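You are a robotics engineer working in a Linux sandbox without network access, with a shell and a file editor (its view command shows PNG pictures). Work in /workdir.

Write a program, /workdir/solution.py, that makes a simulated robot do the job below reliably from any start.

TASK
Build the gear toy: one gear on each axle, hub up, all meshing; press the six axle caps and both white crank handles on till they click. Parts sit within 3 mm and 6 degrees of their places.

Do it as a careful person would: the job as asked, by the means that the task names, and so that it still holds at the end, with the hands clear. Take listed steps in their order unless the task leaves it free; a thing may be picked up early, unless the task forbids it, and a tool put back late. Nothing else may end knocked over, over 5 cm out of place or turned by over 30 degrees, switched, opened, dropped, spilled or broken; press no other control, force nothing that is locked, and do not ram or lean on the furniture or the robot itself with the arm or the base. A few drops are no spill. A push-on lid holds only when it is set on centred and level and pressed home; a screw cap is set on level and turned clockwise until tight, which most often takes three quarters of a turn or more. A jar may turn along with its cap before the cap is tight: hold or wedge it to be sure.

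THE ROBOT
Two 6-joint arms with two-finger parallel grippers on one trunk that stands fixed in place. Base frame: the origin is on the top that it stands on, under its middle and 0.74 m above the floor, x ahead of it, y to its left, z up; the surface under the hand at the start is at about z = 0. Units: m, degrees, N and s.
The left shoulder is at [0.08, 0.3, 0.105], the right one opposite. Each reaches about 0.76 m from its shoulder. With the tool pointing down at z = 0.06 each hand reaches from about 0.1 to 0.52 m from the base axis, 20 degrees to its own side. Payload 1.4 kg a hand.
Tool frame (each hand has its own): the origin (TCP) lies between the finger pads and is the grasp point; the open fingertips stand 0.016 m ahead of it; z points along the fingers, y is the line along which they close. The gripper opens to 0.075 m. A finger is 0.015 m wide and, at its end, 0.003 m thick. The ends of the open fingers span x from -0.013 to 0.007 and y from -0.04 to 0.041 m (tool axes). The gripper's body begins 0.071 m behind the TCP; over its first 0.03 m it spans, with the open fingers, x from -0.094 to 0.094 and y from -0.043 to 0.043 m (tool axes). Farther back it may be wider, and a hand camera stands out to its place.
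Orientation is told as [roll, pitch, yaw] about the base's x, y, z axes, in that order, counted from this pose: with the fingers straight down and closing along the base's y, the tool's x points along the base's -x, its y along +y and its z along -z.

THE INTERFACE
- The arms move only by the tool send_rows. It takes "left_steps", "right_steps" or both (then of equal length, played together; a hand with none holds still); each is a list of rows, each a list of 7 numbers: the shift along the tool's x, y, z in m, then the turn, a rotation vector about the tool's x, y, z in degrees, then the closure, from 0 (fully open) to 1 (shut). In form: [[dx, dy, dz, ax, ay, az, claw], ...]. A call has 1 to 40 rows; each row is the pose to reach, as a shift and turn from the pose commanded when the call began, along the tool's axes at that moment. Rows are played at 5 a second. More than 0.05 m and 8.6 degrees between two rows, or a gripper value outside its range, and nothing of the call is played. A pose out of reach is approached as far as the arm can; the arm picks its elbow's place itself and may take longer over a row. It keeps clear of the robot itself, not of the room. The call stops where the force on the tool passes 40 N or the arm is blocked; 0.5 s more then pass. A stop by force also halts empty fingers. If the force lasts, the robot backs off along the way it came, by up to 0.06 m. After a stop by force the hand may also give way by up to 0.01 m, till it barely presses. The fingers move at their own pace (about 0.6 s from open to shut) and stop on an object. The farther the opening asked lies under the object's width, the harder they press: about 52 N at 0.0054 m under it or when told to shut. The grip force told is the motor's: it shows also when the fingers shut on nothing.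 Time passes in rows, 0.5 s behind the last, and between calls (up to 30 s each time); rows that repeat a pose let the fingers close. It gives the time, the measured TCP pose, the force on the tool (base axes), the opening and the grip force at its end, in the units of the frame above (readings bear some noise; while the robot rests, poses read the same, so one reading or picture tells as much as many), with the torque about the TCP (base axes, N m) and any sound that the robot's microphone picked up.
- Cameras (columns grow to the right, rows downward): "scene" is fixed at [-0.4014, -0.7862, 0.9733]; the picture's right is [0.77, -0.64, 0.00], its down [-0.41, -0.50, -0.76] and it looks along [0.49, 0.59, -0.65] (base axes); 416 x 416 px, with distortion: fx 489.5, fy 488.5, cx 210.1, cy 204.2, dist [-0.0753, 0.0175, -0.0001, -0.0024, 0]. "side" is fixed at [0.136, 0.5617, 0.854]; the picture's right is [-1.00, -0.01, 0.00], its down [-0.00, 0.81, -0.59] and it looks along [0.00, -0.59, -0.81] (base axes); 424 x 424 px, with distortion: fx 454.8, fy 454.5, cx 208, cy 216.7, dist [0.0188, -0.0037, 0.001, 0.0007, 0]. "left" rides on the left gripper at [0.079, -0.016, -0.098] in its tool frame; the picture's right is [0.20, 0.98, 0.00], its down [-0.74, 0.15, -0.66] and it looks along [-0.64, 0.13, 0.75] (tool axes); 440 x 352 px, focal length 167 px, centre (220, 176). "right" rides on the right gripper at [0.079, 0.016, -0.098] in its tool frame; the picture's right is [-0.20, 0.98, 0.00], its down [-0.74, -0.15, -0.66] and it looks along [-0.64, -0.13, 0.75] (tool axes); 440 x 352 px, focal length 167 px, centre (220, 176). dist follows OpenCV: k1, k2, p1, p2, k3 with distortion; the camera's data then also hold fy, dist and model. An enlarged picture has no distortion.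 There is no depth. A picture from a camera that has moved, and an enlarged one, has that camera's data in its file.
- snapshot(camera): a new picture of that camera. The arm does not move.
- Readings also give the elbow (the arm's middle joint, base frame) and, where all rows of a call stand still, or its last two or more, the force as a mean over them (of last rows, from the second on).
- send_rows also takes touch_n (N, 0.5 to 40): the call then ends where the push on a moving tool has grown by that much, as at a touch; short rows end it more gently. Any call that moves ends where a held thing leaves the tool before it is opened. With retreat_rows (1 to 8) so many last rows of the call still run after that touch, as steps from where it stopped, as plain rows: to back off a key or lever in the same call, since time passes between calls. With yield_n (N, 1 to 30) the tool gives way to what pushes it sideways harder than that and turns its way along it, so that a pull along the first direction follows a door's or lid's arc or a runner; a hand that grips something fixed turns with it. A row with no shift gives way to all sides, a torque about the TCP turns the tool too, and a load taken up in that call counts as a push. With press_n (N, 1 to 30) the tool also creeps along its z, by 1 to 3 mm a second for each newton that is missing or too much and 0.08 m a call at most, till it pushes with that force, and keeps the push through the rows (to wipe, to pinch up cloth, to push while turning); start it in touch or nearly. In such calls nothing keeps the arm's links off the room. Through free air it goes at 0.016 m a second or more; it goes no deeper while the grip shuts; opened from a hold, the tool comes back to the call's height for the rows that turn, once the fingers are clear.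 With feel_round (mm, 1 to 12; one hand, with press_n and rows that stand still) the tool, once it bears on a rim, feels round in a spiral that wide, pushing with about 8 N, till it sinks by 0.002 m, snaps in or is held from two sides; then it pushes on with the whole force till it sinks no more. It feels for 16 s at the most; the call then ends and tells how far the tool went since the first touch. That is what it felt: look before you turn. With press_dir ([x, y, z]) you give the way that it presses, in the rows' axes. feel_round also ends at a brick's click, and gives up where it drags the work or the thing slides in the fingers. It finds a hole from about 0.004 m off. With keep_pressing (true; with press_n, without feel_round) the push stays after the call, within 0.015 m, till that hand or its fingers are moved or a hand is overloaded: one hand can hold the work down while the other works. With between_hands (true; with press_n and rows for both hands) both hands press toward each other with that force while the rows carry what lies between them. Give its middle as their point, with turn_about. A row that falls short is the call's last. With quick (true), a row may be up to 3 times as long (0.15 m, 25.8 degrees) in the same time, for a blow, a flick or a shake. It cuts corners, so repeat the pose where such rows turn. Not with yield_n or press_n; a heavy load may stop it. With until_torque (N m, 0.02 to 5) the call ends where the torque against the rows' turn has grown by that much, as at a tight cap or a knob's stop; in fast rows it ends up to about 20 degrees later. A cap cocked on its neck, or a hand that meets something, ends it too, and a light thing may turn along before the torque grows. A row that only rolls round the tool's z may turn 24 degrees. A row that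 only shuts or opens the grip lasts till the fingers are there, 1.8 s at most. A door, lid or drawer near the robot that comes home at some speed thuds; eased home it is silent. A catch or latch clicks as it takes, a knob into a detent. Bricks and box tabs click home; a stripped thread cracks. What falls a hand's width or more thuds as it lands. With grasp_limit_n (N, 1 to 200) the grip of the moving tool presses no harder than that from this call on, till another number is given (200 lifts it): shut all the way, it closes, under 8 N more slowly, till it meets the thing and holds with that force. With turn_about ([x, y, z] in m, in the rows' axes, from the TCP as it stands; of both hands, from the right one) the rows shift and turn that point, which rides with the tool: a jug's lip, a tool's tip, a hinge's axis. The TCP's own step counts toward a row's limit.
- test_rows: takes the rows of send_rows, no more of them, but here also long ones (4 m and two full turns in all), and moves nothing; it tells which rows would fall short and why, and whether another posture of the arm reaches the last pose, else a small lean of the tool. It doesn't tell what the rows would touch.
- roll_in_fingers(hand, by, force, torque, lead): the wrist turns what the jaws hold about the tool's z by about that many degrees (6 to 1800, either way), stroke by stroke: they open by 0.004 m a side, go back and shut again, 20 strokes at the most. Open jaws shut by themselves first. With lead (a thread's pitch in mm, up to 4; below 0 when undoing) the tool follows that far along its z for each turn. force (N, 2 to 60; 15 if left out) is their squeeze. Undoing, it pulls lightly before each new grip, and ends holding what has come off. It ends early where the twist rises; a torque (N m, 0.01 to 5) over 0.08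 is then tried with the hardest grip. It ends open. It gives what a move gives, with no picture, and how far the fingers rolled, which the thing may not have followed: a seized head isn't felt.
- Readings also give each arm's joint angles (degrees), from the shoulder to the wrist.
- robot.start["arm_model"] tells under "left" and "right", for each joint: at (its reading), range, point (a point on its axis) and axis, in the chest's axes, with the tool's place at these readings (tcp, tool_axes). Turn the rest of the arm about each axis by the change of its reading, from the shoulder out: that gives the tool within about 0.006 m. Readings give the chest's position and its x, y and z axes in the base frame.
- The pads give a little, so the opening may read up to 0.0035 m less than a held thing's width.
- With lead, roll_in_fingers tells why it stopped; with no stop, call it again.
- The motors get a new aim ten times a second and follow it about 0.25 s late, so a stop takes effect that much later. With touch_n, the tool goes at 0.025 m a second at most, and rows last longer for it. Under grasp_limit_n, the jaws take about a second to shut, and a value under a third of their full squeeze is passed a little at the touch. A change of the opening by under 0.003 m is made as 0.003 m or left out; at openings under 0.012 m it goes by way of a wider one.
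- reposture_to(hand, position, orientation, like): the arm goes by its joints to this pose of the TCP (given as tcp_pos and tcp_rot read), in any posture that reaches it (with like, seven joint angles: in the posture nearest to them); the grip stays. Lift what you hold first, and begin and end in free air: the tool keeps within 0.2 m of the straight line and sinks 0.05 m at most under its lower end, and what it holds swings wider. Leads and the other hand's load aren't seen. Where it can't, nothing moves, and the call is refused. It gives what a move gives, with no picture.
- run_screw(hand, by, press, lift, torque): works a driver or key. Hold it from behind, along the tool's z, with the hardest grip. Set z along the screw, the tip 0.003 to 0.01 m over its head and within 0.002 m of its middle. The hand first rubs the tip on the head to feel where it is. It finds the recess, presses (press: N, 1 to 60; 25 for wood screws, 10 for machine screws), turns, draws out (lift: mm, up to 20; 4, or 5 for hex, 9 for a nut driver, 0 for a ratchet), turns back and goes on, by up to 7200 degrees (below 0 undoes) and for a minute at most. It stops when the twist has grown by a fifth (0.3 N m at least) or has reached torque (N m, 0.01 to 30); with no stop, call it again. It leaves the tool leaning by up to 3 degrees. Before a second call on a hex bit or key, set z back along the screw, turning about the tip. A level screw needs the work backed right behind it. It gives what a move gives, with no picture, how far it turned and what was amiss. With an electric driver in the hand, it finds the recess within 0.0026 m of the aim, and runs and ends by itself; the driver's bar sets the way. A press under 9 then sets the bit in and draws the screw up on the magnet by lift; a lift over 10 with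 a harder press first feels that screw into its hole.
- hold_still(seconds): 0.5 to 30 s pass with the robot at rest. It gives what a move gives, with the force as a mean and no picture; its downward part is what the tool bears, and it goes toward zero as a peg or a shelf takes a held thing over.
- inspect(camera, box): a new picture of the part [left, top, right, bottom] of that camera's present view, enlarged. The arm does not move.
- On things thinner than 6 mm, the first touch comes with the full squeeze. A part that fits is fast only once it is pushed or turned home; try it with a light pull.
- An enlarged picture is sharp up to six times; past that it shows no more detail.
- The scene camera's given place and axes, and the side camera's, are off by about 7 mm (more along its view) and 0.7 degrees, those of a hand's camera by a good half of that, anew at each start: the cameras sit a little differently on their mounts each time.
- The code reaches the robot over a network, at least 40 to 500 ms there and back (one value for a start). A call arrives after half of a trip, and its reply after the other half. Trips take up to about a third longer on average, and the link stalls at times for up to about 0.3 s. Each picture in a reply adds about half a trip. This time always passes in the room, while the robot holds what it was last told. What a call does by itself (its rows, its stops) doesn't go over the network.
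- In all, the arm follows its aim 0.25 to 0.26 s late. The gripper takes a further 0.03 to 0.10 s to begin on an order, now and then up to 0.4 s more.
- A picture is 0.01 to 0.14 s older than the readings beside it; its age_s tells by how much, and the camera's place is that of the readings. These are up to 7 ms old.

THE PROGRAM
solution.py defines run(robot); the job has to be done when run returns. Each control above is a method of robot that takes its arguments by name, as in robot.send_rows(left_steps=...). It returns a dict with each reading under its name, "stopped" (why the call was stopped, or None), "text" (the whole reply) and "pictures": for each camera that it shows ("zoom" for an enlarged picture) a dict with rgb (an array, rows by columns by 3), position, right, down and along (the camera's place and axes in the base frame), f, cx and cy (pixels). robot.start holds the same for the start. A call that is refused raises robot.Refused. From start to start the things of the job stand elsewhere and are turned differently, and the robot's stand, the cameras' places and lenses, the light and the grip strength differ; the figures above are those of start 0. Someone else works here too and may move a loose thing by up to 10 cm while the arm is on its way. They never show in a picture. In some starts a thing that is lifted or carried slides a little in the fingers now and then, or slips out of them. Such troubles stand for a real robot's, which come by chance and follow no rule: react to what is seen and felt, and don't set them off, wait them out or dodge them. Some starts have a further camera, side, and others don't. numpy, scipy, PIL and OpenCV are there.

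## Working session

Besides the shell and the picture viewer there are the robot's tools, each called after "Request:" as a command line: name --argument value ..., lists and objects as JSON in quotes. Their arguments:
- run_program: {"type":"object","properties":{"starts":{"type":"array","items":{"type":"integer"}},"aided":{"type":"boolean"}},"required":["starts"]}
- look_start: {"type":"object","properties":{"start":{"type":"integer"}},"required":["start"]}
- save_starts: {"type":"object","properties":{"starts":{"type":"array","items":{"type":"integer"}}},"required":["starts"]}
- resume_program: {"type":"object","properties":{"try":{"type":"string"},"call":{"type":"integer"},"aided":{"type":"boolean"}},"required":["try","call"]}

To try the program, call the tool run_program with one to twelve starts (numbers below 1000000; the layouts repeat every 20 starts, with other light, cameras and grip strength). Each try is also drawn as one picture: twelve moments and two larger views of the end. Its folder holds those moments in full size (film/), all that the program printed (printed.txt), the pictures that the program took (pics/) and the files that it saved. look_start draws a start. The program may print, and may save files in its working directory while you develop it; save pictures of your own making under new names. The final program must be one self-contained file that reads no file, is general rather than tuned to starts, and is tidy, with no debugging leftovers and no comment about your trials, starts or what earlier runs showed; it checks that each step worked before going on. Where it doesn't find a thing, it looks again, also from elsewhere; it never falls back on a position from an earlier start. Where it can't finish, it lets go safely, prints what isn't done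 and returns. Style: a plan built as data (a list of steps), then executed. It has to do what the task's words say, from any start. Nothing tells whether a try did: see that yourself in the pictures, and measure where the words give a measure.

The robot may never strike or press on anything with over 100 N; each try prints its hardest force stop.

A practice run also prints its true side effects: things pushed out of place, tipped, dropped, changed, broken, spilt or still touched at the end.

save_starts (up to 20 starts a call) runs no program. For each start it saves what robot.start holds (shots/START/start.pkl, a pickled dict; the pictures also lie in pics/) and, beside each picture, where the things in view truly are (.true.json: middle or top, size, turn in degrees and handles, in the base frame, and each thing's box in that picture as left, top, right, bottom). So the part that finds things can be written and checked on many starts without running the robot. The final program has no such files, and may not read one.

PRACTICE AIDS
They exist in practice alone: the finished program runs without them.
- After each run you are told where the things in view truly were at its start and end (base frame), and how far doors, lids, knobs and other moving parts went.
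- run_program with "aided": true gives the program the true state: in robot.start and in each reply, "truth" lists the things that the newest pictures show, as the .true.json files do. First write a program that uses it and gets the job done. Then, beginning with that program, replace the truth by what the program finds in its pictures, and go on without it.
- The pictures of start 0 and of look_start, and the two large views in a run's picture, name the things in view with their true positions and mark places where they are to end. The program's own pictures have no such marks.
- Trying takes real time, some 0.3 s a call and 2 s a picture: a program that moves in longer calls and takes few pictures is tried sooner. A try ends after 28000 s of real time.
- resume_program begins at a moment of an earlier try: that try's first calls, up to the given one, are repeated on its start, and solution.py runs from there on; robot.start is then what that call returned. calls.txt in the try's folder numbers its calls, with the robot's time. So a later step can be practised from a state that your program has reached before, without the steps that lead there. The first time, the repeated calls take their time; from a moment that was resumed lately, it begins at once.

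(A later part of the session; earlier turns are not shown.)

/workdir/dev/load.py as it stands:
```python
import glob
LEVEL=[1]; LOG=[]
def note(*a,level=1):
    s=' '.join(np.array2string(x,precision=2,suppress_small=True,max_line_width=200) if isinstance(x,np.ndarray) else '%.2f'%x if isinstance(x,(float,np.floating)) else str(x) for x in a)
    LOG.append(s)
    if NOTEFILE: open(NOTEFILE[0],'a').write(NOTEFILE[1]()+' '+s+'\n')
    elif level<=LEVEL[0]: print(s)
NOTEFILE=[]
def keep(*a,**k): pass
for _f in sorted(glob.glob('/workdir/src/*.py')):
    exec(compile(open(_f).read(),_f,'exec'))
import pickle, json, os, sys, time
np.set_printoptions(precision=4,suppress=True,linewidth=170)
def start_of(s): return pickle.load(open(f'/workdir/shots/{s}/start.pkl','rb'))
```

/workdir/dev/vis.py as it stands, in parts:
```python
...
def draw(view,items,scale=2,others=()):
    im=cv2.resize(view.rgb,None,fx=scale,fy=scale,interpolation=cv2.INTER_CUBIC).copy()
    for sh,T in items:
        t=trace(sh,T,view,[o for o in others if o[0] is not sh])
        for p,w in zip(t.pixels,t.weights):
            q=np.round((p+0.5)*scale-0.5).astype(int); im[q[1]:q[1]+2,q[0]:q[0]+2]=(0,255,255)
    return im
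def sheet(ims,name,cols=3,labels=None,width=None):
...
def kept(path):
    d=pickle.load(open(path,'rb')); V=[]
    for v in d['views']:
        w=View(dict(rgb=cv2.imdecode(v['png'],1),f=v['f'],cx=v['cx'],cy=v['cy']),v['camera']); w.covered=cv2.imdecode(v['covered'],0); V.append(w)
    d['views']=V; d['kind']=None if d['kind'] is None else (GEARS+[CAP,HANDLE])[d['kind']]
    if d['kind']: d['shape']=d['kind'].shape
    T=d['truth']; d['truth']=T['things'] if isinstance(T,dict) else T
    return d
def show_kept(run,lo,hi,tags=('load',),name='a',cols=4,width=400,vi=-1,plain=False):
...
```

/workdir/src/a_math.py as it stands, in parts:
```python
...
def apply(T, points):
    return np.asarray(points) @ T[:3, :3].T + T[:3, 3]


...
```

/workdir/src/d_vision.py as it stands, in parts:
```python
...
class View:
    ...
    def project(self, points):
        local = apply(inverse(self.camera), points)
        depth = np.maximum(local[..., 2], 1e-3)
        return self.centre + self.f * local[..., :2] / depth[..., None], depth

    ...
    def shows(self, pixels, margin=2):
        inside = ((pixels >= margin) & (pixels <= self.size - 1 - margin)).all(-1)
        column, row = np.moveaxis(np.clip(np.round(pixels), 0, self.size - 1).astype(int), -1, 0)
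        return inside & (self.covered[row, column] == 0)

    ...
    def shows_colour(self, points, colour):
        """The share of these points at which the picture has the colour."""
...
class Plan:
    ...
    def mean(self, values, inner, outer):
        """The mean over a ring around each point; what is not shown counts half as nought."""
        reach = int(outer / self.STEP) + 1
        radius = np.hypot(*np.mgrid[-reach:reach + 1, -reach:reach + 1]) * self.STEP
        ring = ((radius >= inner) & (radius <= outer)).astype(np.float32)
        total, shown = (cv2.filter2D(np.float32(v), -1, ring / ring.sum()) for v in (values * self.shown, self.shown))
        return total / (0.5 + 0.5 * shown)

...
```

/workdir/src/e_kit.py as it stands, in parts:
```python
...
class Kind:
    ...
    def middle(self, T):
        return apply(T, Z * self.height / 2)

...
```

```bash
cd /workdir/dev; cat > t41.py <<'E'
from vis import *
L=[(5,951),(5,1098),(12,1112),(12,1420),(15,1012),(16,826),(16,911),(18,1058),(18,1352),(2,847),(0,846),(4,862),(4,1111),(12,1369),(18,1211),(18,1234)]
ims=[];lab=[]
for s,n in L:
    d=kept(f'/workdir/runs/014_start{s}/kept/{n:04d}_examine.pkl'); v=d['views'][0]; k=d['kind']; T=d['T']
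    core=k.middle(T)+0.5*(apply(T,k.outline)-k.middle(T)); px=v.project(core)[0]; sh=v.shows(px)
    c,r=np.round(px[sh]).astype(int).T
    hsv=cv2.cvtColor(cv2.blur(v.rgb,(3,3))[None,r,c].astype('f4')/255,cv2.COLOR_RGB2HSV)[0]
    print(s,n,sh.sum(),len(sh),round(v.shows_colour(core,k.colour),2),np.median(hsv,0).round(2), [ (np.array(t['centre'])*1000).round() for t in d['truth'] if 'handle' in t['name']])
    ims.append(draw(v,[(k.shape,T)],1)); lab.append(f'{s} {n}')
sheet(ims,'a',4,lab,width=380)
E
python t41.py
```

```text
5 951 96 96 0.17 [40.5   0.28  0.57] [array([270., 230.,  16.]), array([373., 199.,  31.])]
5 1098 96 96 0.01 [38.57  0.32  0.42] [array([205.,   7.,  31.]), array([373., 199.,  31.])]
12 1112 96 96 0.11 [39.47  0.3   0.43] [array([202.,  19.,  31.]), array([343., -71.,  65.])]
12 1420 96 96 0.19 [40.5   0.27  0.53] [array([202.,  19.,  31.]), array([343., -71.,  65.])]
15 1012 96 96 0.27 [37.64  0.28  0.38] [array([359.,  60.,  65.]), array([ 257., -107.,   31.])]
16 826 96 96 0.15 [41.54  0.28  0.37] [array([576.,  74.,   7.]), array([160.,  94.,  22.])]
16 911 96 96 0.09 [40.    0.3   0.36] [array([576.,  74.,   7.]), array([160.,  94.,  22.])]
18 1058 96 96 0.06 [30.97  0.32  0.4 ] [array([256., -84.,  31.]), array([534., -93.,  12.])]
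18 1352 96 96 0.13 [30.    0.29  0.47] [array([255.,  84.,  31.]), array([292., -86.,  16.])]
2 847 96 96 1.0 [153.33   0.08   0.5 ] [array([547.,  35.,   7.]), array([324., -46.,  65.])]
0 846 96 96 0.97 [46.96  0.19  0.83] [array([301., -65.,  65.]), array([ 422., -251.,   16.])]
4 862 96 96 0.99 [41.91  0.19  0.55] [array([548.,  50.,   7.]), array([ 457., -208.,   31.])]
4 1111 96 96 0.99 [42.44  0.19  0.63] [array([430., -82.,  64.]), array([ 457., -208.,   31.])]
12 1369 96 96 0.88 [55.    0.14  0.88] [array([202.,  19.,  31.]), array([343., -71.,  65.])]
18 1211 96 96 0.88 [31.2   0.18  0.55] [array([274., -67.,  16.]), array([255., -89.,  24.])]
18 1234 96 96 1.0 [32.73  0.09  0.57] [array([274., -67.,  16.]), array([255., -89.,  24.])]
```

View /workdir/view/a.png

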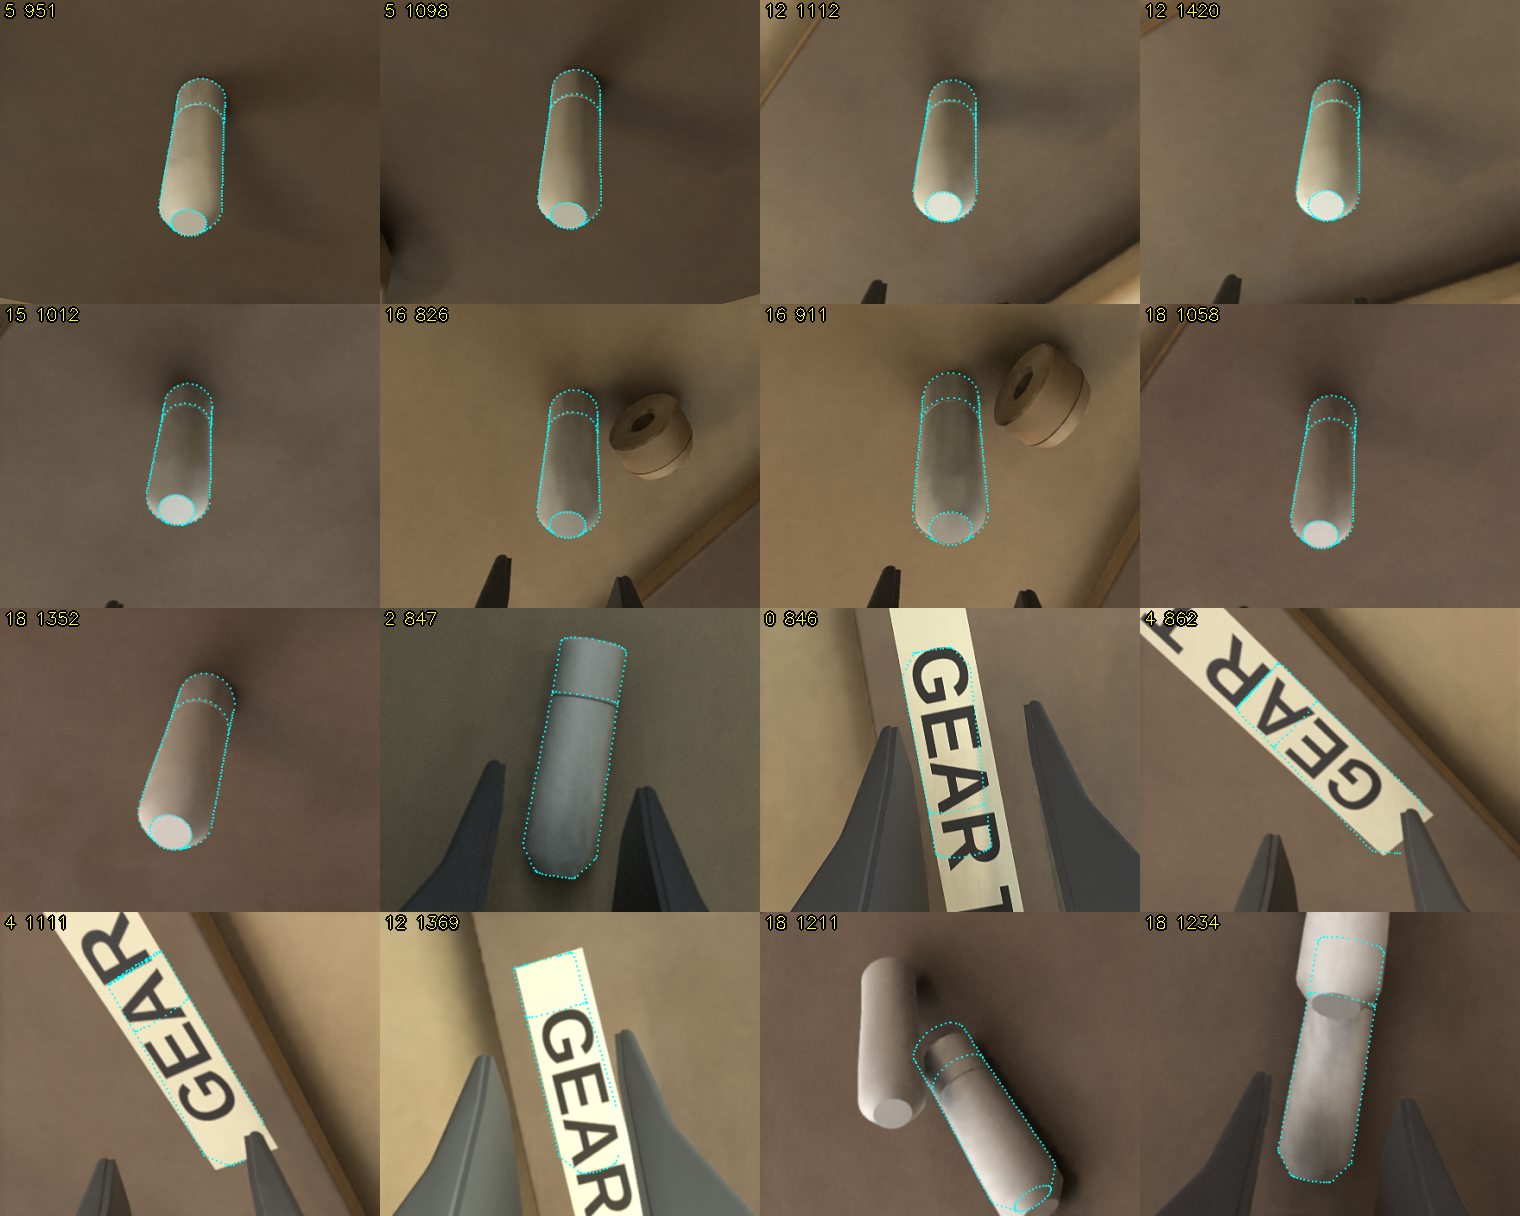

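```bash
cd /workdir/dev; cat > t42.py <<'E'
from vis import *
import re
rows=[]
for run in sorted(glob.glob('/workdir/runs/01[34]_start*')):
    if not os.path.exists(run+'/notes.txt'): continue
    sh={int(l.split()[0]):l for l in open(run+'/notes.txt') if '  examine' in l}
    for f in sorted(glob.glob(run+'/kept/*_examine.pkl')):
        n=int(os.path.basename(f)[:4]); 
        if n not in sh: continue
        d=pickle.load(open(f,'rb'))
        if d['kind']<6: continue
        d=kept(f); k=d['kind']; v=d['views'][0]; T=d['T']
        share=float(re.search(r'(cap|handle) ([0-9.]+)',sh[n]).group(2))
        m=k.middle(T); cands=[np.linalg.norm((np.array(t['centre'])-m)*[1,1,0.5]) for t in (d['truth'] or []) if ('handle' if k is HANDLE else 'cap') in t['name']]
        rows.append(dict(f=f,kind=k.name,share=share,dist=min(cands,default=1),m=m,axis=T[:3,2]))
pickle.dump(rows,open('ex.pkl','wb'))
for kn in ('axle cap','crank handle'):
    R=[r for r in rows if r['kind']==kn]; d=np.array([r['dist'] for r in R]); s=np.array([r['share'] for r in R])
    print(kn,len(R),'dist hist',np.histogram(d,[0,.005,.01,.015,.02,.03,.05,2])[0])
    print(' true',np.histogram(s[d<.02],np.arange(.3,1.01,.05))[0]); print(' false',np.histogram(s[d>=.02],np.arange(.3,1.01,.05))[0])
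E
time python t42.py
```

```text
axle cap 855 dist hist [148 152  60   6  12  11 466]
 true [ 7  1  3 11 15 15 25 57 79 64 50 35  3  1]
 false [107 132 106  72  43   9   4   2   3   2   0   1   0   0]
crank handle 836 dist hist [223 100  57  14   6   4 432]
 true [  1   8   7   3  10   4  12  27  49  77 102  79  14   0]
 false [ 29 164 122  55  19  35   5   5   2   0   2   1   0   0]
real	0m11.084s
user	0m10.471s
sys	0m0.634s
```

```bash
cd /workdir/dev; cat > t43.py <<'E'
from vis import *
rows=pickle.load(open('ex.pkl','rb'))
def feats(k,T,v):
    core=k.middle(T)+0.7*(apply(T,k.outline)-k.middle(T)); px,dep=v.project(core)
    mask=np.zeros_like(v.covered); cv2.fillConvexPoly(mask,cv2.convexHull(np.round(px).astype('i4')),1); mask=(mask>0)&(v.covered==0)
    if mask.sum()<5: return 1,0,0
    ppm=v.f/dep.mean()*MM
    g=np.log(cv2.GaussianBlur(v.tones[...,0],(0,0),0.3*ppm)+10)
    gr=np.hypot(*np.gradient(g))*ppm
    hsv=cv2.cvtColor(cv2.blur(v.rgb,(3,3)).astype('f4')/255,cv2.COLOR_RGB2HSV)[mask]
    return (gr[mask]>0.25).mean(), np.median(hsv[:,1]), np.median(hsv[:,0])
for r in rows:
    if r['share']<0.45: continue
    d=kept(r['f']); r['feat']=feats(d['kind'],d['T'],d['views'][0]); r['low']=apply(d['T'],d['kind'].outline)[:,2].min(); r['range']=np.linalg.norm(d['views'][0].eye-r['m'])
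pickle.dump(rows,open('ex.pkl','wb'))
for kn in ('axle cap','crank handle'):
    for nm,sel in (('true',lambda r:r['dist']<.02),('false',lambda r:r['dist']>=.02)):
        R=[r for r in rows if r['kind']==kn and 'feat' in r and sel(r)]; F=np.array([r['feat'] for r in R]); P=[0,2,10,50,90,98,100]
        print(kn,nm,len(R)); print('  busy',np.percentile(F[:,0],P).round(2)); print('  sat',np.percentile(F[:,1],P).round(2)); print('  hue',np.percentile(F[:,2],P).round(0)); print('  low',np.percentile([r['low']/MM for r in R],P).round(0))
    R=sorted([r for r in rows if r['kind']==kn and r['dist']>=.02],key=lambda r:-r['share'])[:30]
    ims=[];L=[]
    for r in R:
        d=kept(r['f']); ims.append(draw(d['views'][0],[(d['shape'],d['T'])],1)); L.append('%s %s %.2f b%.2f z%.0f'%(r['f'].split('/')[3][-2:],os.path.basename(r['f'])[:4],r['share'],r['feat'][0],r['low']/MM))
    sheet(ims,'a' if kn=='axle cap' else 'b',6,L,width=260)
E
time python t43.py
```

```text
axle cap true 355
  busy [0.   0.   0.   0.04 0.18 0.26 0.34]
  sat [0.29 0.33 0.35 0.4  0.47 0.52 0.55]
  hue [27. 29. 32. 35. 39. 42. 43.]
  low [-10.  -6.   1.  10.  13.  17.  56.]
axle cap false 136
  busy [0.   0.   0.   0.16 0.55 0.66 1.  ]
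  sat [0.   0.11 0.16 0.24 0.68 0.81 0.84]
  hue [  0.   3.   8.  38.  49.  76. 194.]
  low [-31. -18. -10.  -1.  23.  31.  35.]
crank handle true 377
  busy [0.   0.   0.   0.02 0.05 0.09 0.14]
  sat [0.03 0.04 0.07 0.1  0.22 0.29 0.35]
  hue [ 30.  31.  35.  47.  90. 153. 156.]
  low [-14.  -3.  -1.   9.  11.  32.  52.]
crank handle false 124
  busy [0.   0.   0.   0.07 0.52 0.59 0.63]
  sat [0.02 0.03 0.05 0.16 0.2  0.21 0.22]
  hue [ 27.  34.  40.  48. 209. 227. 269.]
  low [-21. -13.  -8.  -1.  17.  33.  45.]
real	0m9.763s
user	0m8.952s
sys	0m1.169s
```

View /workdir/view/a.png

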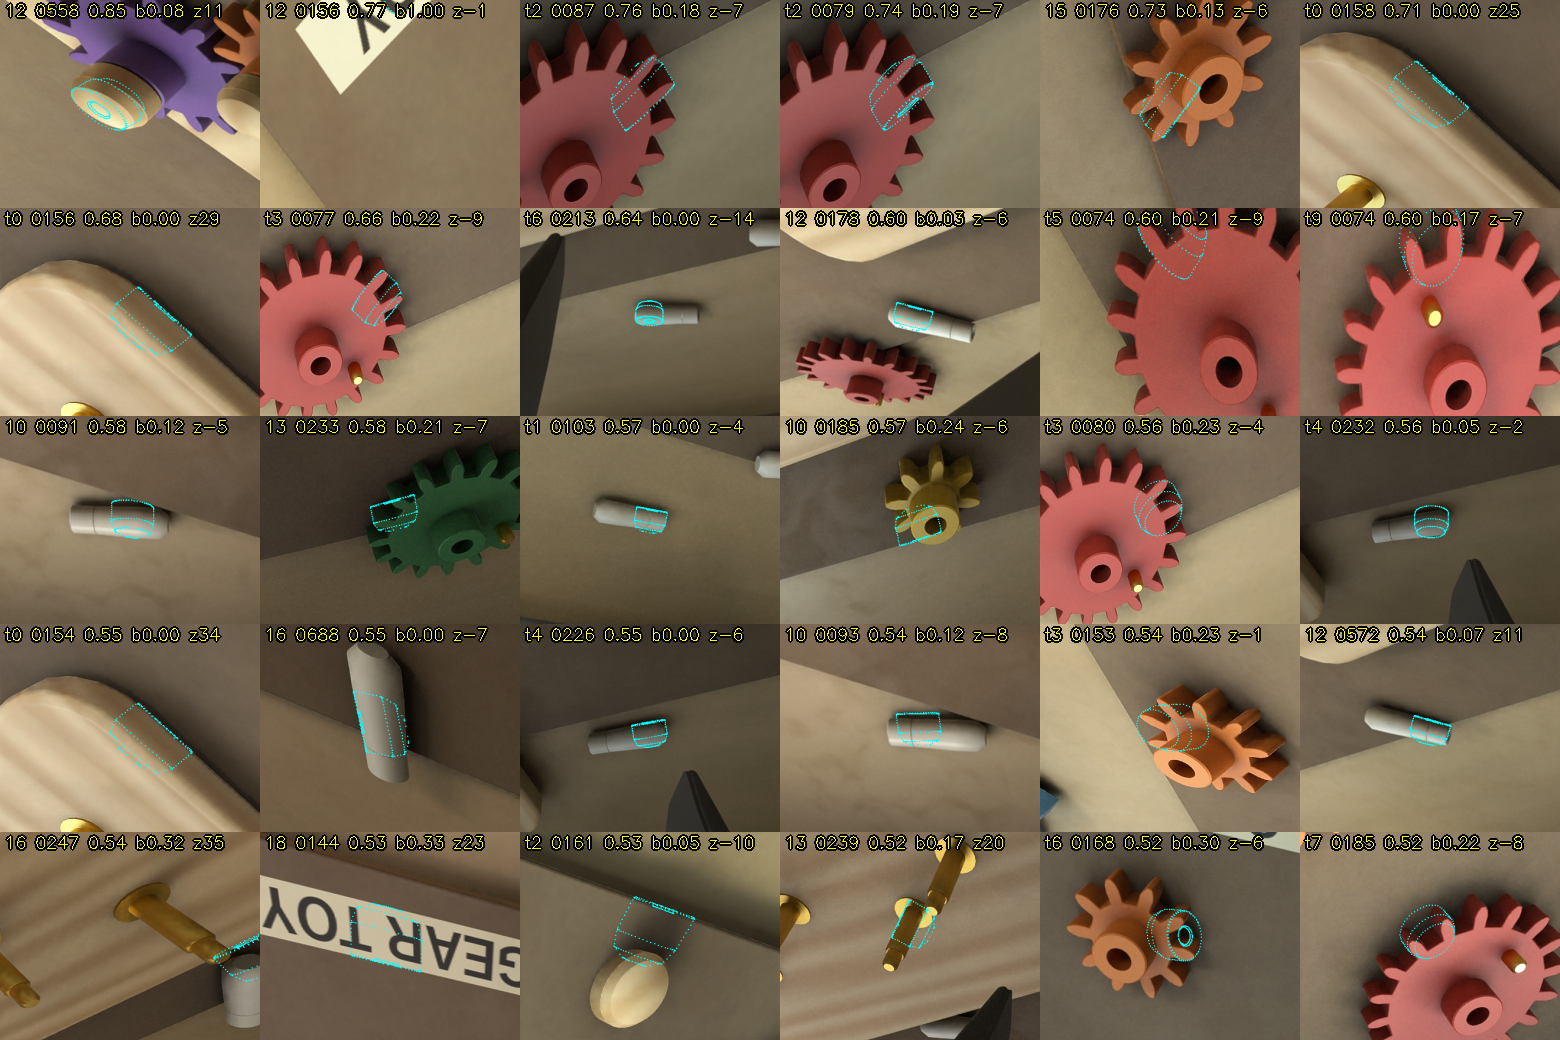

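View /workdir/view/b.png

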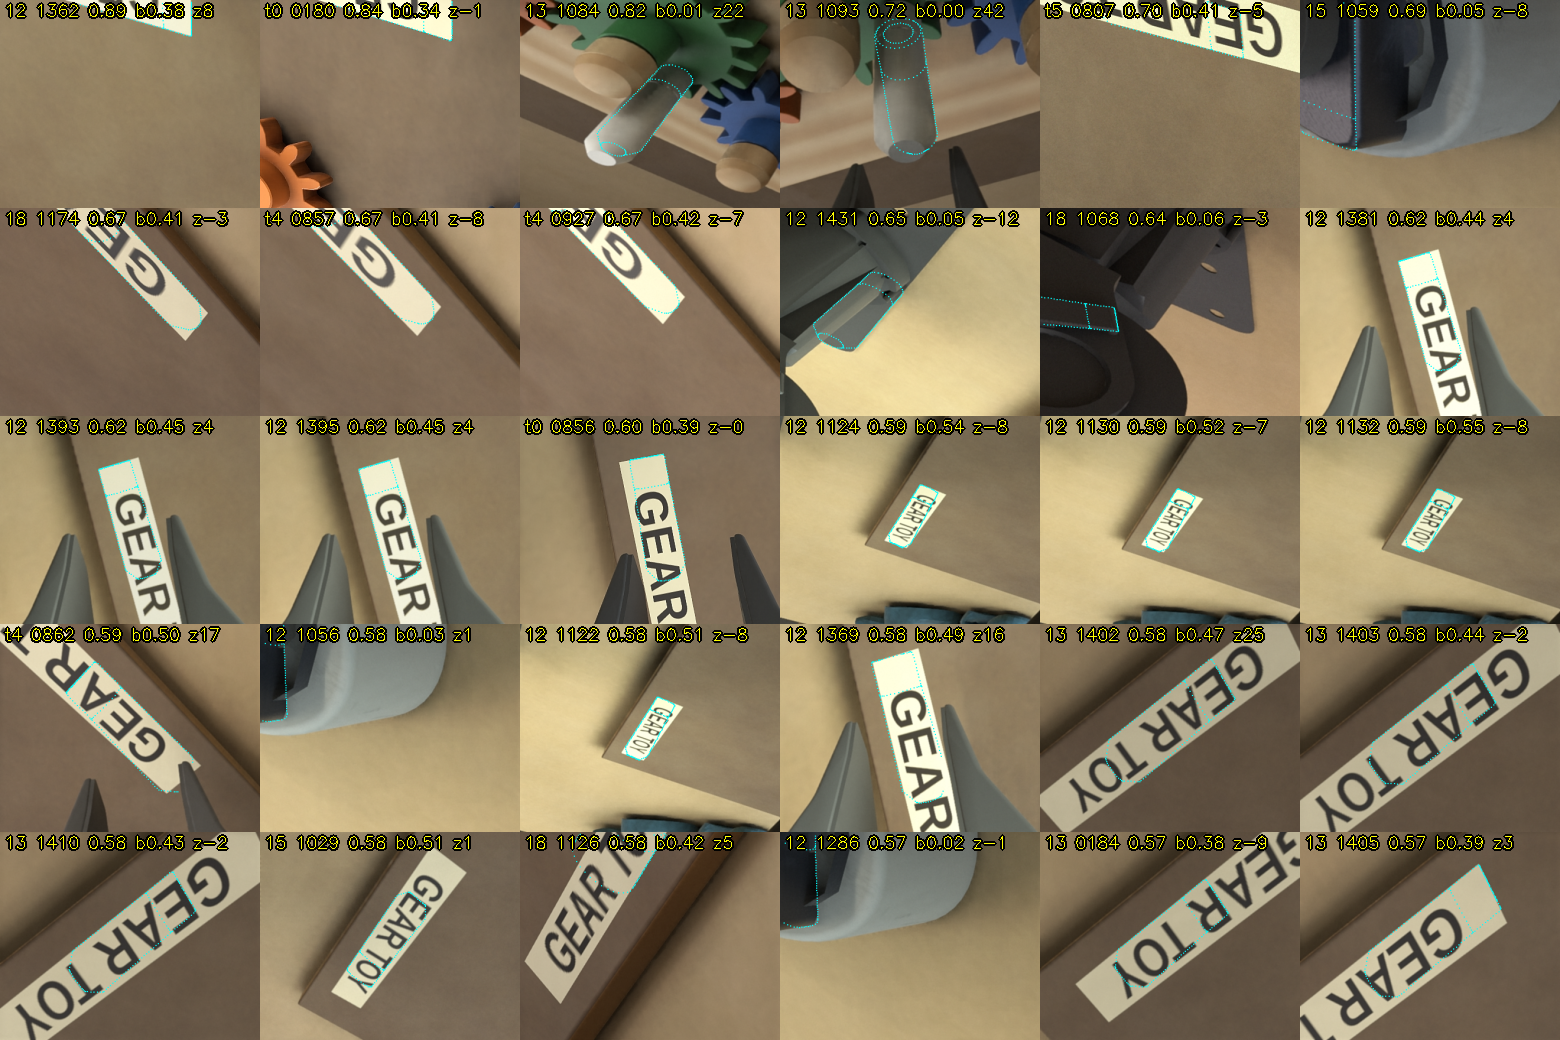

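```bash
cd /workdir/runs; for s in 0 5 9 12 15 16; do echo "== $s"; grep -E "route axle cap|leave|TROUBLE|MOUNTED axle" 014_start$s/notes.txt | awk '/route axle cap/{f=1} f' | awk '{$2="";print}' | grep -v "crank" | uniq -f1 | grep -vE "seat|MOUNTED|free way" | grep -vE "route.*\[ ?-?0\.[0-9]* +-?0\.[0-9]* +1\. *\]$" | cut -c1-170 | head -14; done
```

```text
== 0
506  route axle cap at axle 3 [15.04 1.69] direct [15.04 1.69] from [ 251.66 -171.88 45.22] [ 0.75 -0. 0.66]
511  TROUBLE the axle cap is no longer where it was
590  leave left layover [ 204. -108. 9.] [0. 0. 1.] tool z [ 0.21 -0.57 -0.79] cost 0.83
681  route axle cap at axle 6 [13.2 13.33] direct [inf inf] from [132.07 13.54 5.38] [-0.01 0.01 -1. ]
692  leave left layover [280.49 184.49 20.83] [-0.66 -0.66 -0.34] tool z [-0.19 -0.62 -0.76] cost 1.38
703  route axle cap at axle 6 [7.72 8. ] direct [inf inf] from [278.32 172.66 23.57] [-0.75 -0.5 -0.44]
717  leave left layover [201.47 2.53 14.09] [ 0.37 -0.37 0.85] tool z [ 0.41 -0.65 -0.64] cost 1.66
785  leave right layover [ 120. -144. 0.] [0. 0. 1.] tool z [ 0.78 -0.14 -0.61] cost 3.07
883  leave right layover [204. 120. 9.] [0. 0. 1.] tool z [ 0.26 0.72 -0.64] cost 1.60
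== 5
527  route axle cap at axle 5 [inf inf] direct [inf inf] from [ 137.61 -117.22 -1.66] [ 0.28 0.15 -0.95]
527  TROUBLE no grasp gets the axle cap to its place
529  route axle cap at axle 5 [inf inf] direct [inf inf] from [ 137.61 -117.22 -1.66] [ 0.28 0.15 -0.95]
529  TROUBLE no grasp gets the axle cap to its place
531  route axle cap at axle 5 [inf inf] direct [inf inf] from [ 137.61 -117.22 -1.66] [ 0.28 0.15 -0.95]
531  TROUBLE no grasp gets the axle cap to its place
533  route axle cap at axle 5 [inf inf] direct [inf inf] from [ 137.61 -117.22 -1.66] [ 0.28 0.15 -0.95]
533  TROUBLE no grasp gets the axle cap to its place
535  route axle cap at axle 5 [inf inf] direct [inf inf] from [ 137.61 -117.22 -1.66] [ 0.28 0.15 -0.95]
535  TROUBLE no grasp gets the axle cap to its place
537  route axle cap at axle 5 [inf inf] direct [inf inf] from [ 137.61 -117.22 -1.66] [ 0.28 0.15 -0.95]
537  TROUBLE no grasp gets the axle cap to its place
539  route axle cap at axle 5 [inf inf] direct [inf inf] from [ 137.61 -117.22 -1.66] [ 0.28 0.15 -0.95]
539  TROUBLE no grasp gets the axle cap to its place
== 9
609  route axle cap at axle 5 [13.27 13.05] direct [inf inf] from [131.91 -49.32 6.58] [-0. -0.02 -1. ]
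619  TROUBLE the right arm was stopped
621  route axle cap at axle 5 [13.31 13.14] direct [inf inf] from [131.24 -51.43 11.18] [-0.01 -0.01 -1. ]
633  leave right layover [ 232.49 -196.49 20.83] [-0.66 0.66 -0.34] tool z [-0.23 0.57 -0.79] cost 1.35
643  route axle cap at axle 5 [7.06 7.01] direct [inf inf] from [ 225.91 -191.76 23.31] [-0.63 0.68 -0.37]
646  route axle cap at axle 5 [7.06 8.49] direct [inf inf] from [ 225.91 -191.76 23.31] [-0.63 0.68 -0.37]
671  leave left layover [123.58 96. 5.09] [-0.53 0. 0.85] tool z [-0.57 0. -0.82] cost 1.56
721  route axle cap at axle 6 [inf inf] direct [inf inf] from [196.96 142.73 8.14] [-0.12 -0.29 0.95]
721  TROUBLE no grasp gets the axle cap to its place
723  route axle cap at axle 6 [inf inf] direct [inf inf] from [196.96 142.73 8.14] [-0.12 -0.29 0.95]
723  TROUBLE no grasp gets the axle cap to its place
725  route axle cap at axle 6 [inf inf] direct [inf inf] from [196.96 142.73 8.14] [-0.12 -0.29 0.95]
725  TROUBLE no grasp gets the axle cap to its place
727  route axle cap at axle 6 [inf inf] direct [inf inf] from [196.96 142.73 8.14] [-0.12 -0.29 0.95]
== 12
512  route axle cap at axle 3 [5.72 5.81] direct [30.08 29.67] from [116.27 -4.57 14.77] [ 0.99 -0.16 -0.01]
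519  TROUBLE the axle cap is no longer where it was
588  route axle cap at axle 3 [7.26 5.79] direct [28.93 28.55] from [116.02 -1.64 12.54] [ 0.99 -0.15 0. ]
601  TROUBLE the axle cap is no longer where it was
603  route axle cap at axle 3 [12.12 12.1 ] direct [inf inf] from [124.52 -74.54 8.46] [-0.2 0.31 -0.93]
606  route axle cap at axle 3 [12.12 12.35] direct [inf inf] from [124.52 -74.54 8.46] [-0.2 0.31 -0.93]
618  leave left layover [247.51 175.51 20.83] [ 0.66 0.66 -0.34] tool z [ 0.59 0.35 -0.73] cost 2.12
631  route axle cap at axle 3 [ 7.24 11.27] direct [inf inf] from [265.61 170.93 22.99] [ 0.21 0.9 -0.37]
642  leave left layover [120. -56.42 5.09] [-0. -0.53 0.85] tool z [-0. -0.68 -0.73] cost 1.15
688  route axle cap at axle 4 [25.82 25.18] direct [inf inf] from [ 130.53 -136.62 1.55] [ 0.23 0.07 -0.97]
711  leave right layover [223.51 163.51 20.83] [ 0.66 0.66 -0.34] tool z [ 0.44 0.61 -0.65] cost 1.46
724  route axle cap at axle 4 [13.36 13.44] direct [inf inf] from [234.51 182.85 20.64] [-0.01 0.01 -1. ]
741  leave left layover [ 199.51 -115.51 20.83] [ 0.66 -0.66 -0.34] tool z [ 0.42 -0.62 -0.66] cost 1.37
752  route axle cap at axle 4 [11.1 8.37] direct [inf inf] from [ 205.54 -127.07 19.41] [ 0.64 -0.67 -0.38]
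== 15
563  route axle cap at axle 4 [11.05 7.8 ] direct [inf inf] from [188.85 -44.98 15.23] [-0.93 0.03 -0.37]
583  leave right layover [256.49 -91.51 20.83] [-0.66 -0.66 -0.34] tool z [ 0.02 0.02 -1. ] cost 0.02
593  route axle cap at axle 4 [11.15 7.35] direct [inf inf] from [249.02 -96.26 21.51] [-0.56 -0.7 -0.44]
604  leave right layover [159.58 -84. 5.09] [-0.53 0. 0.85] tool z [-0.5 0.15 -0.85] cost 1.33
625  TROUBLE the axle cap is no longer where it was
643  TROUBLE the axle cap is no longer where it was
662  TROUBLE the axle cap is no longer where it was
708  route axle cap at axle 5 [13.2 13.06] direct [inf inf] from [180.94 -11.1 6.33] [-0.02 -0. -1. ]
725  leave right layover [ 328.49 -160.49 20.83] [-0.66 0.66 -0.34] tool z [-0.13 0.47 -0.87] cost 0.89
744  route axle cap at axle 5 [6.88 7.18] direct [inf inf] from [ 325.48 -151.36 17.59] [-0.77 0.55 -0.33]
757  leave left layover [249.47 93.47 14.09] [0.37 0.37 0.85] tool z [ 0.5 0.5 -0.71] cost 2.45
796  route axle cap at axle 6 [12.93 13.05] direct [inf inf] from [179.06 225.93 6.59] [-0.02 -0. -1. ]
806  leave left layover [ 319.51 -151.51 20.83] [ 0.66 -0.66 -0.34] tool z [ 0.4 -0.52 -0.75] cost 0.99
817  route axle cap at axle 6 [11.5 6.99] direct [inf inf] from [ 327.23 -160.95 18.81] [ 0.66 -0.66 -0.36]
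== 16
636  route axle cap at axle 5 [6.94 inf] direct [9.21 inf] from [436.59 189.19 46.06] [0.62 0.01 0.78]
640  TROUBLE the axle cap is no longer where it was
688  route axle cap at axle 5 [5.58 5.9 ] direct [39.78 31.64] from [169.28 97.67 16.02] [ 0.95 -0.3 -0.02]
693  TROUBLE the axle cap is no longer where it was
747  route axle cap at axle 6 [inf inf] direct [inf inf] from [517.46 187.63 2.41] [ 0.03 0.87 -0.5 ]
747  TROUBLE no grasp gets the axle cap to its place
749  route axle cap at axle 6 [inf inf] direct [inf inf] from [517.46 187.63 2.41] [ 0.03 0.87 -0.5 ]
749  TROUBLE no grasp gets the axle cap to its place
751  route axle cap at axle 6 [inf inf] direct [inf inf] from [517.46 187.63 2.41] [ 0.03 0.87 -0.5 ]
751  TROUBLE no grasp gets the axle cap to its place
753  route axle cap at axle 6 [inf inf] direct [inf inf] from [517.46 187.63 2.41] [ 0.03 0.87 -0.5 ]
753  TROUBLE no grasp gets the axle cap to its place
754  route axle cap at axle 6 [inf inf] direct [inf inf] from [517.46 187.63 2.41] [ 0.03 0.87 -0.5 ]
754  TROUBLE no grasp gets the axle cap to its place
```

```bash
cd /workdir/runs; awk '$1>=815 && $1<=850' 014_start9/notes.txt | grep -v settle | cut -c1-150; echo; awk '$1>=812 && $1<=821' 014_start5/notes.txt | grep -v settle | cut -c1-150; echo; awk '$1>=962 && $1<=972' 014_start15/notes.txt | grep -v settle | cut -c1-150; cd ../dev; python - <<'E'
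from vis import *
a,La=show_kept('014_start9',815,850,('examine',),None)
b,Lb=show_kept('014_start5',812,821,('examine',),None)
c,Lc=show_kept('014_start15',962,972,('examine',),None)
sheet(a[-4:]+b[-2:]+c[-2:],'a',4,La[-4:]+Lb[-2:]+Lc[-2:],width=400)
E
```

```text
 815   990 TEXT send_rows ['heard: snap'] ['heard']
 815   990  press 16 [-4.2  -2.39 -7.66] [-0.6  0.  13.7] 1
 820   996   base 0.67 399.76 [ 0.3  -0.28  0.09 -0.03 -0.03 -0.04]
 820   996   mounted crank handle 0.77 154.03 [-1.32  1.14 -0.61 -0.59  0.47 -7.63]
 820   996 MOUNTED crank handle at axle 3 True 1
 820   996 route crank handle at axle 6 [29.53 24.19] direct [  inf 46.28] from [481.23 -91.61   5.24] [-0.04 -1.   -0.04]
 824  1008   flat 0.84 51.28 0.02 0.83 51.12 0.02
 824  1008   examine crank handle 0.83 [481.6  -94.43   6.77] [-0.1  -0.99  0.02]
 824  1008  take right [-23.84  -2.58 -23.13] 7.59 18.50 tool z [ 0.06  0.59 -0.81] cost 18.70 sag 0.25
 826  1010   flat 0.75 37.67 0.03 0.75 37.67 0.02
 826  1010   examine crank handle 0.75 [480.06 -91.45   6.31] [-0.09 -1.    0.02]
 826  1010  take right [ 1.41 -1.71 -2.14] 0.41 18.50 tool z [ 0.05  0.59 -0.81] cost 20.92 sag 0.75
 829  1015   flat 0.75 38.76 0.03 0.75 38.74 0.03
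 829  1015   examine crank handle 0.75 [480.44 -91.59   6.23] [-0.09 -1.    0.03]
 829  1015  take right [0.01 0.23 0.24] 0.17 18.50 tool z [ 0.05  0.59 -0.81] cost 21.12 sag 0.75
 830  1018  short 9.31
 831  1020  down [-0.08  0.86  9.09]
 832  1023 TROUBLE the fingers do not get down around the crank handle
 834  1028 route crank handle at axle 6 [  inf 27.35] direct [  inf 55.74] from [480.44 -91.59   6.23] [-0.09 -1.    0.03]
 838  1039   flat 0.85 60.95 0.02 0.85 60.95 0.02
 838  1039   examine crank handle 0.85 [480.05 -92.03   6.63] [-0.09 -1.    0.02]
 838  1039  take right [ -8.17  -4.05 -34.7 ] 4.86 18.50 tool z [ 0.01  0.11 -0.99] cost 16.83 sag 0.25
 842  1046   flat 0.76 49.11 0.02 0.81 55.34 0.03
 842  1046   examine crank handle 0.81 [480.27 -91.99   6.56] [-0.09 -1.    0.03]
 842  1046  take right [0.42 0.98 0.15] 0.33 18.50 tool z [ 0.01  0.11 -0.99] cost 16.27 sag 0.50
 843  1049  short 9.66
 844  1050  down [-0.74 -0.1   9.36]
 845  1054 TROUBLE the fingers do not get down around the crank handle
 847  1058 route crank handle at axle 6 [  inf 28.25] direct [ inf 55.5] from [480.27 -91.99   6.56] [-0.09 -1.    0.03]

 813   950   flat 0.86 66.88 -0.22 0.39 -2.13 0.02
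 813   950   examine crank handle 0.86 [492.58 145.71  10.1 ] [ 0.8   0.56 -0.22]
 813   950  take left [ -7.23  -6.72 -26.66] 3.96 22.00 tool z [ 0.23 -0.03 -0.97] cost 1.06 sag 1.25
 815   952   flat 0.81 62.02 -0.23 0.35 -7.88 0.02
 815   952   examine crank handle 0.81 [493.54 148.35  10.15] [ 0.79  0.56 -0.23]
 815   952  take left [ 2.89 -0.87 -1.24] 0.38 22.00 tool z [ 0.23 -0.03 -0.97] cost 0.63 sag 1.25
 817   955   flat 0.82 63.92 -0.23 0.35 -8.04 0.02
 817   955   examine crank handle 0.82 [493.22 148.26  10.1 ] [ 0.79  0.56 -0.23]
 817   955  take left [-0.67 -0.22  0.14] 0.26 22.00 tool z [ 0.23 -0.03 -0.97] cost 0.66 sag 1.50
 818   959  short 5.86
 819   960  down [-0.61  1.27  5.66]
 820   964 TROUBLE the fingers do not get down around the crank handle

 966  1657   flat 0.74 34.54 0.02 0.73 33.38 0.02
 966  1657   examine crank handle 0.73 [531.18 -29.47   6.73] [-0.06 -1.    0.02]
 966  1657  take right [ 1.53 -1.37  0.92] 0.25 18.50 tool z [ 0.03  0.59 -0.81] cost 17.47 sag 0.25
 968  1660   flat 0.75 39.01 0.02 0.74 37.82 0.02
 968  1660   examine crank handle 0.74 [531.17 -29.27   6.39] [-0.06 -1.    0.02]
 968  1660  take right [ 0.41  0.38 -0.13] 0.25 18.50 tool z [ 0.03  0.59 -0.81] cost 17.51 sag 0.50
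 969  1664  short 10.11
 970  1666  down [ 0.34  1.14 10.16]
 971  1670 TROUBLE the fingers do not get down around the crank handle
```

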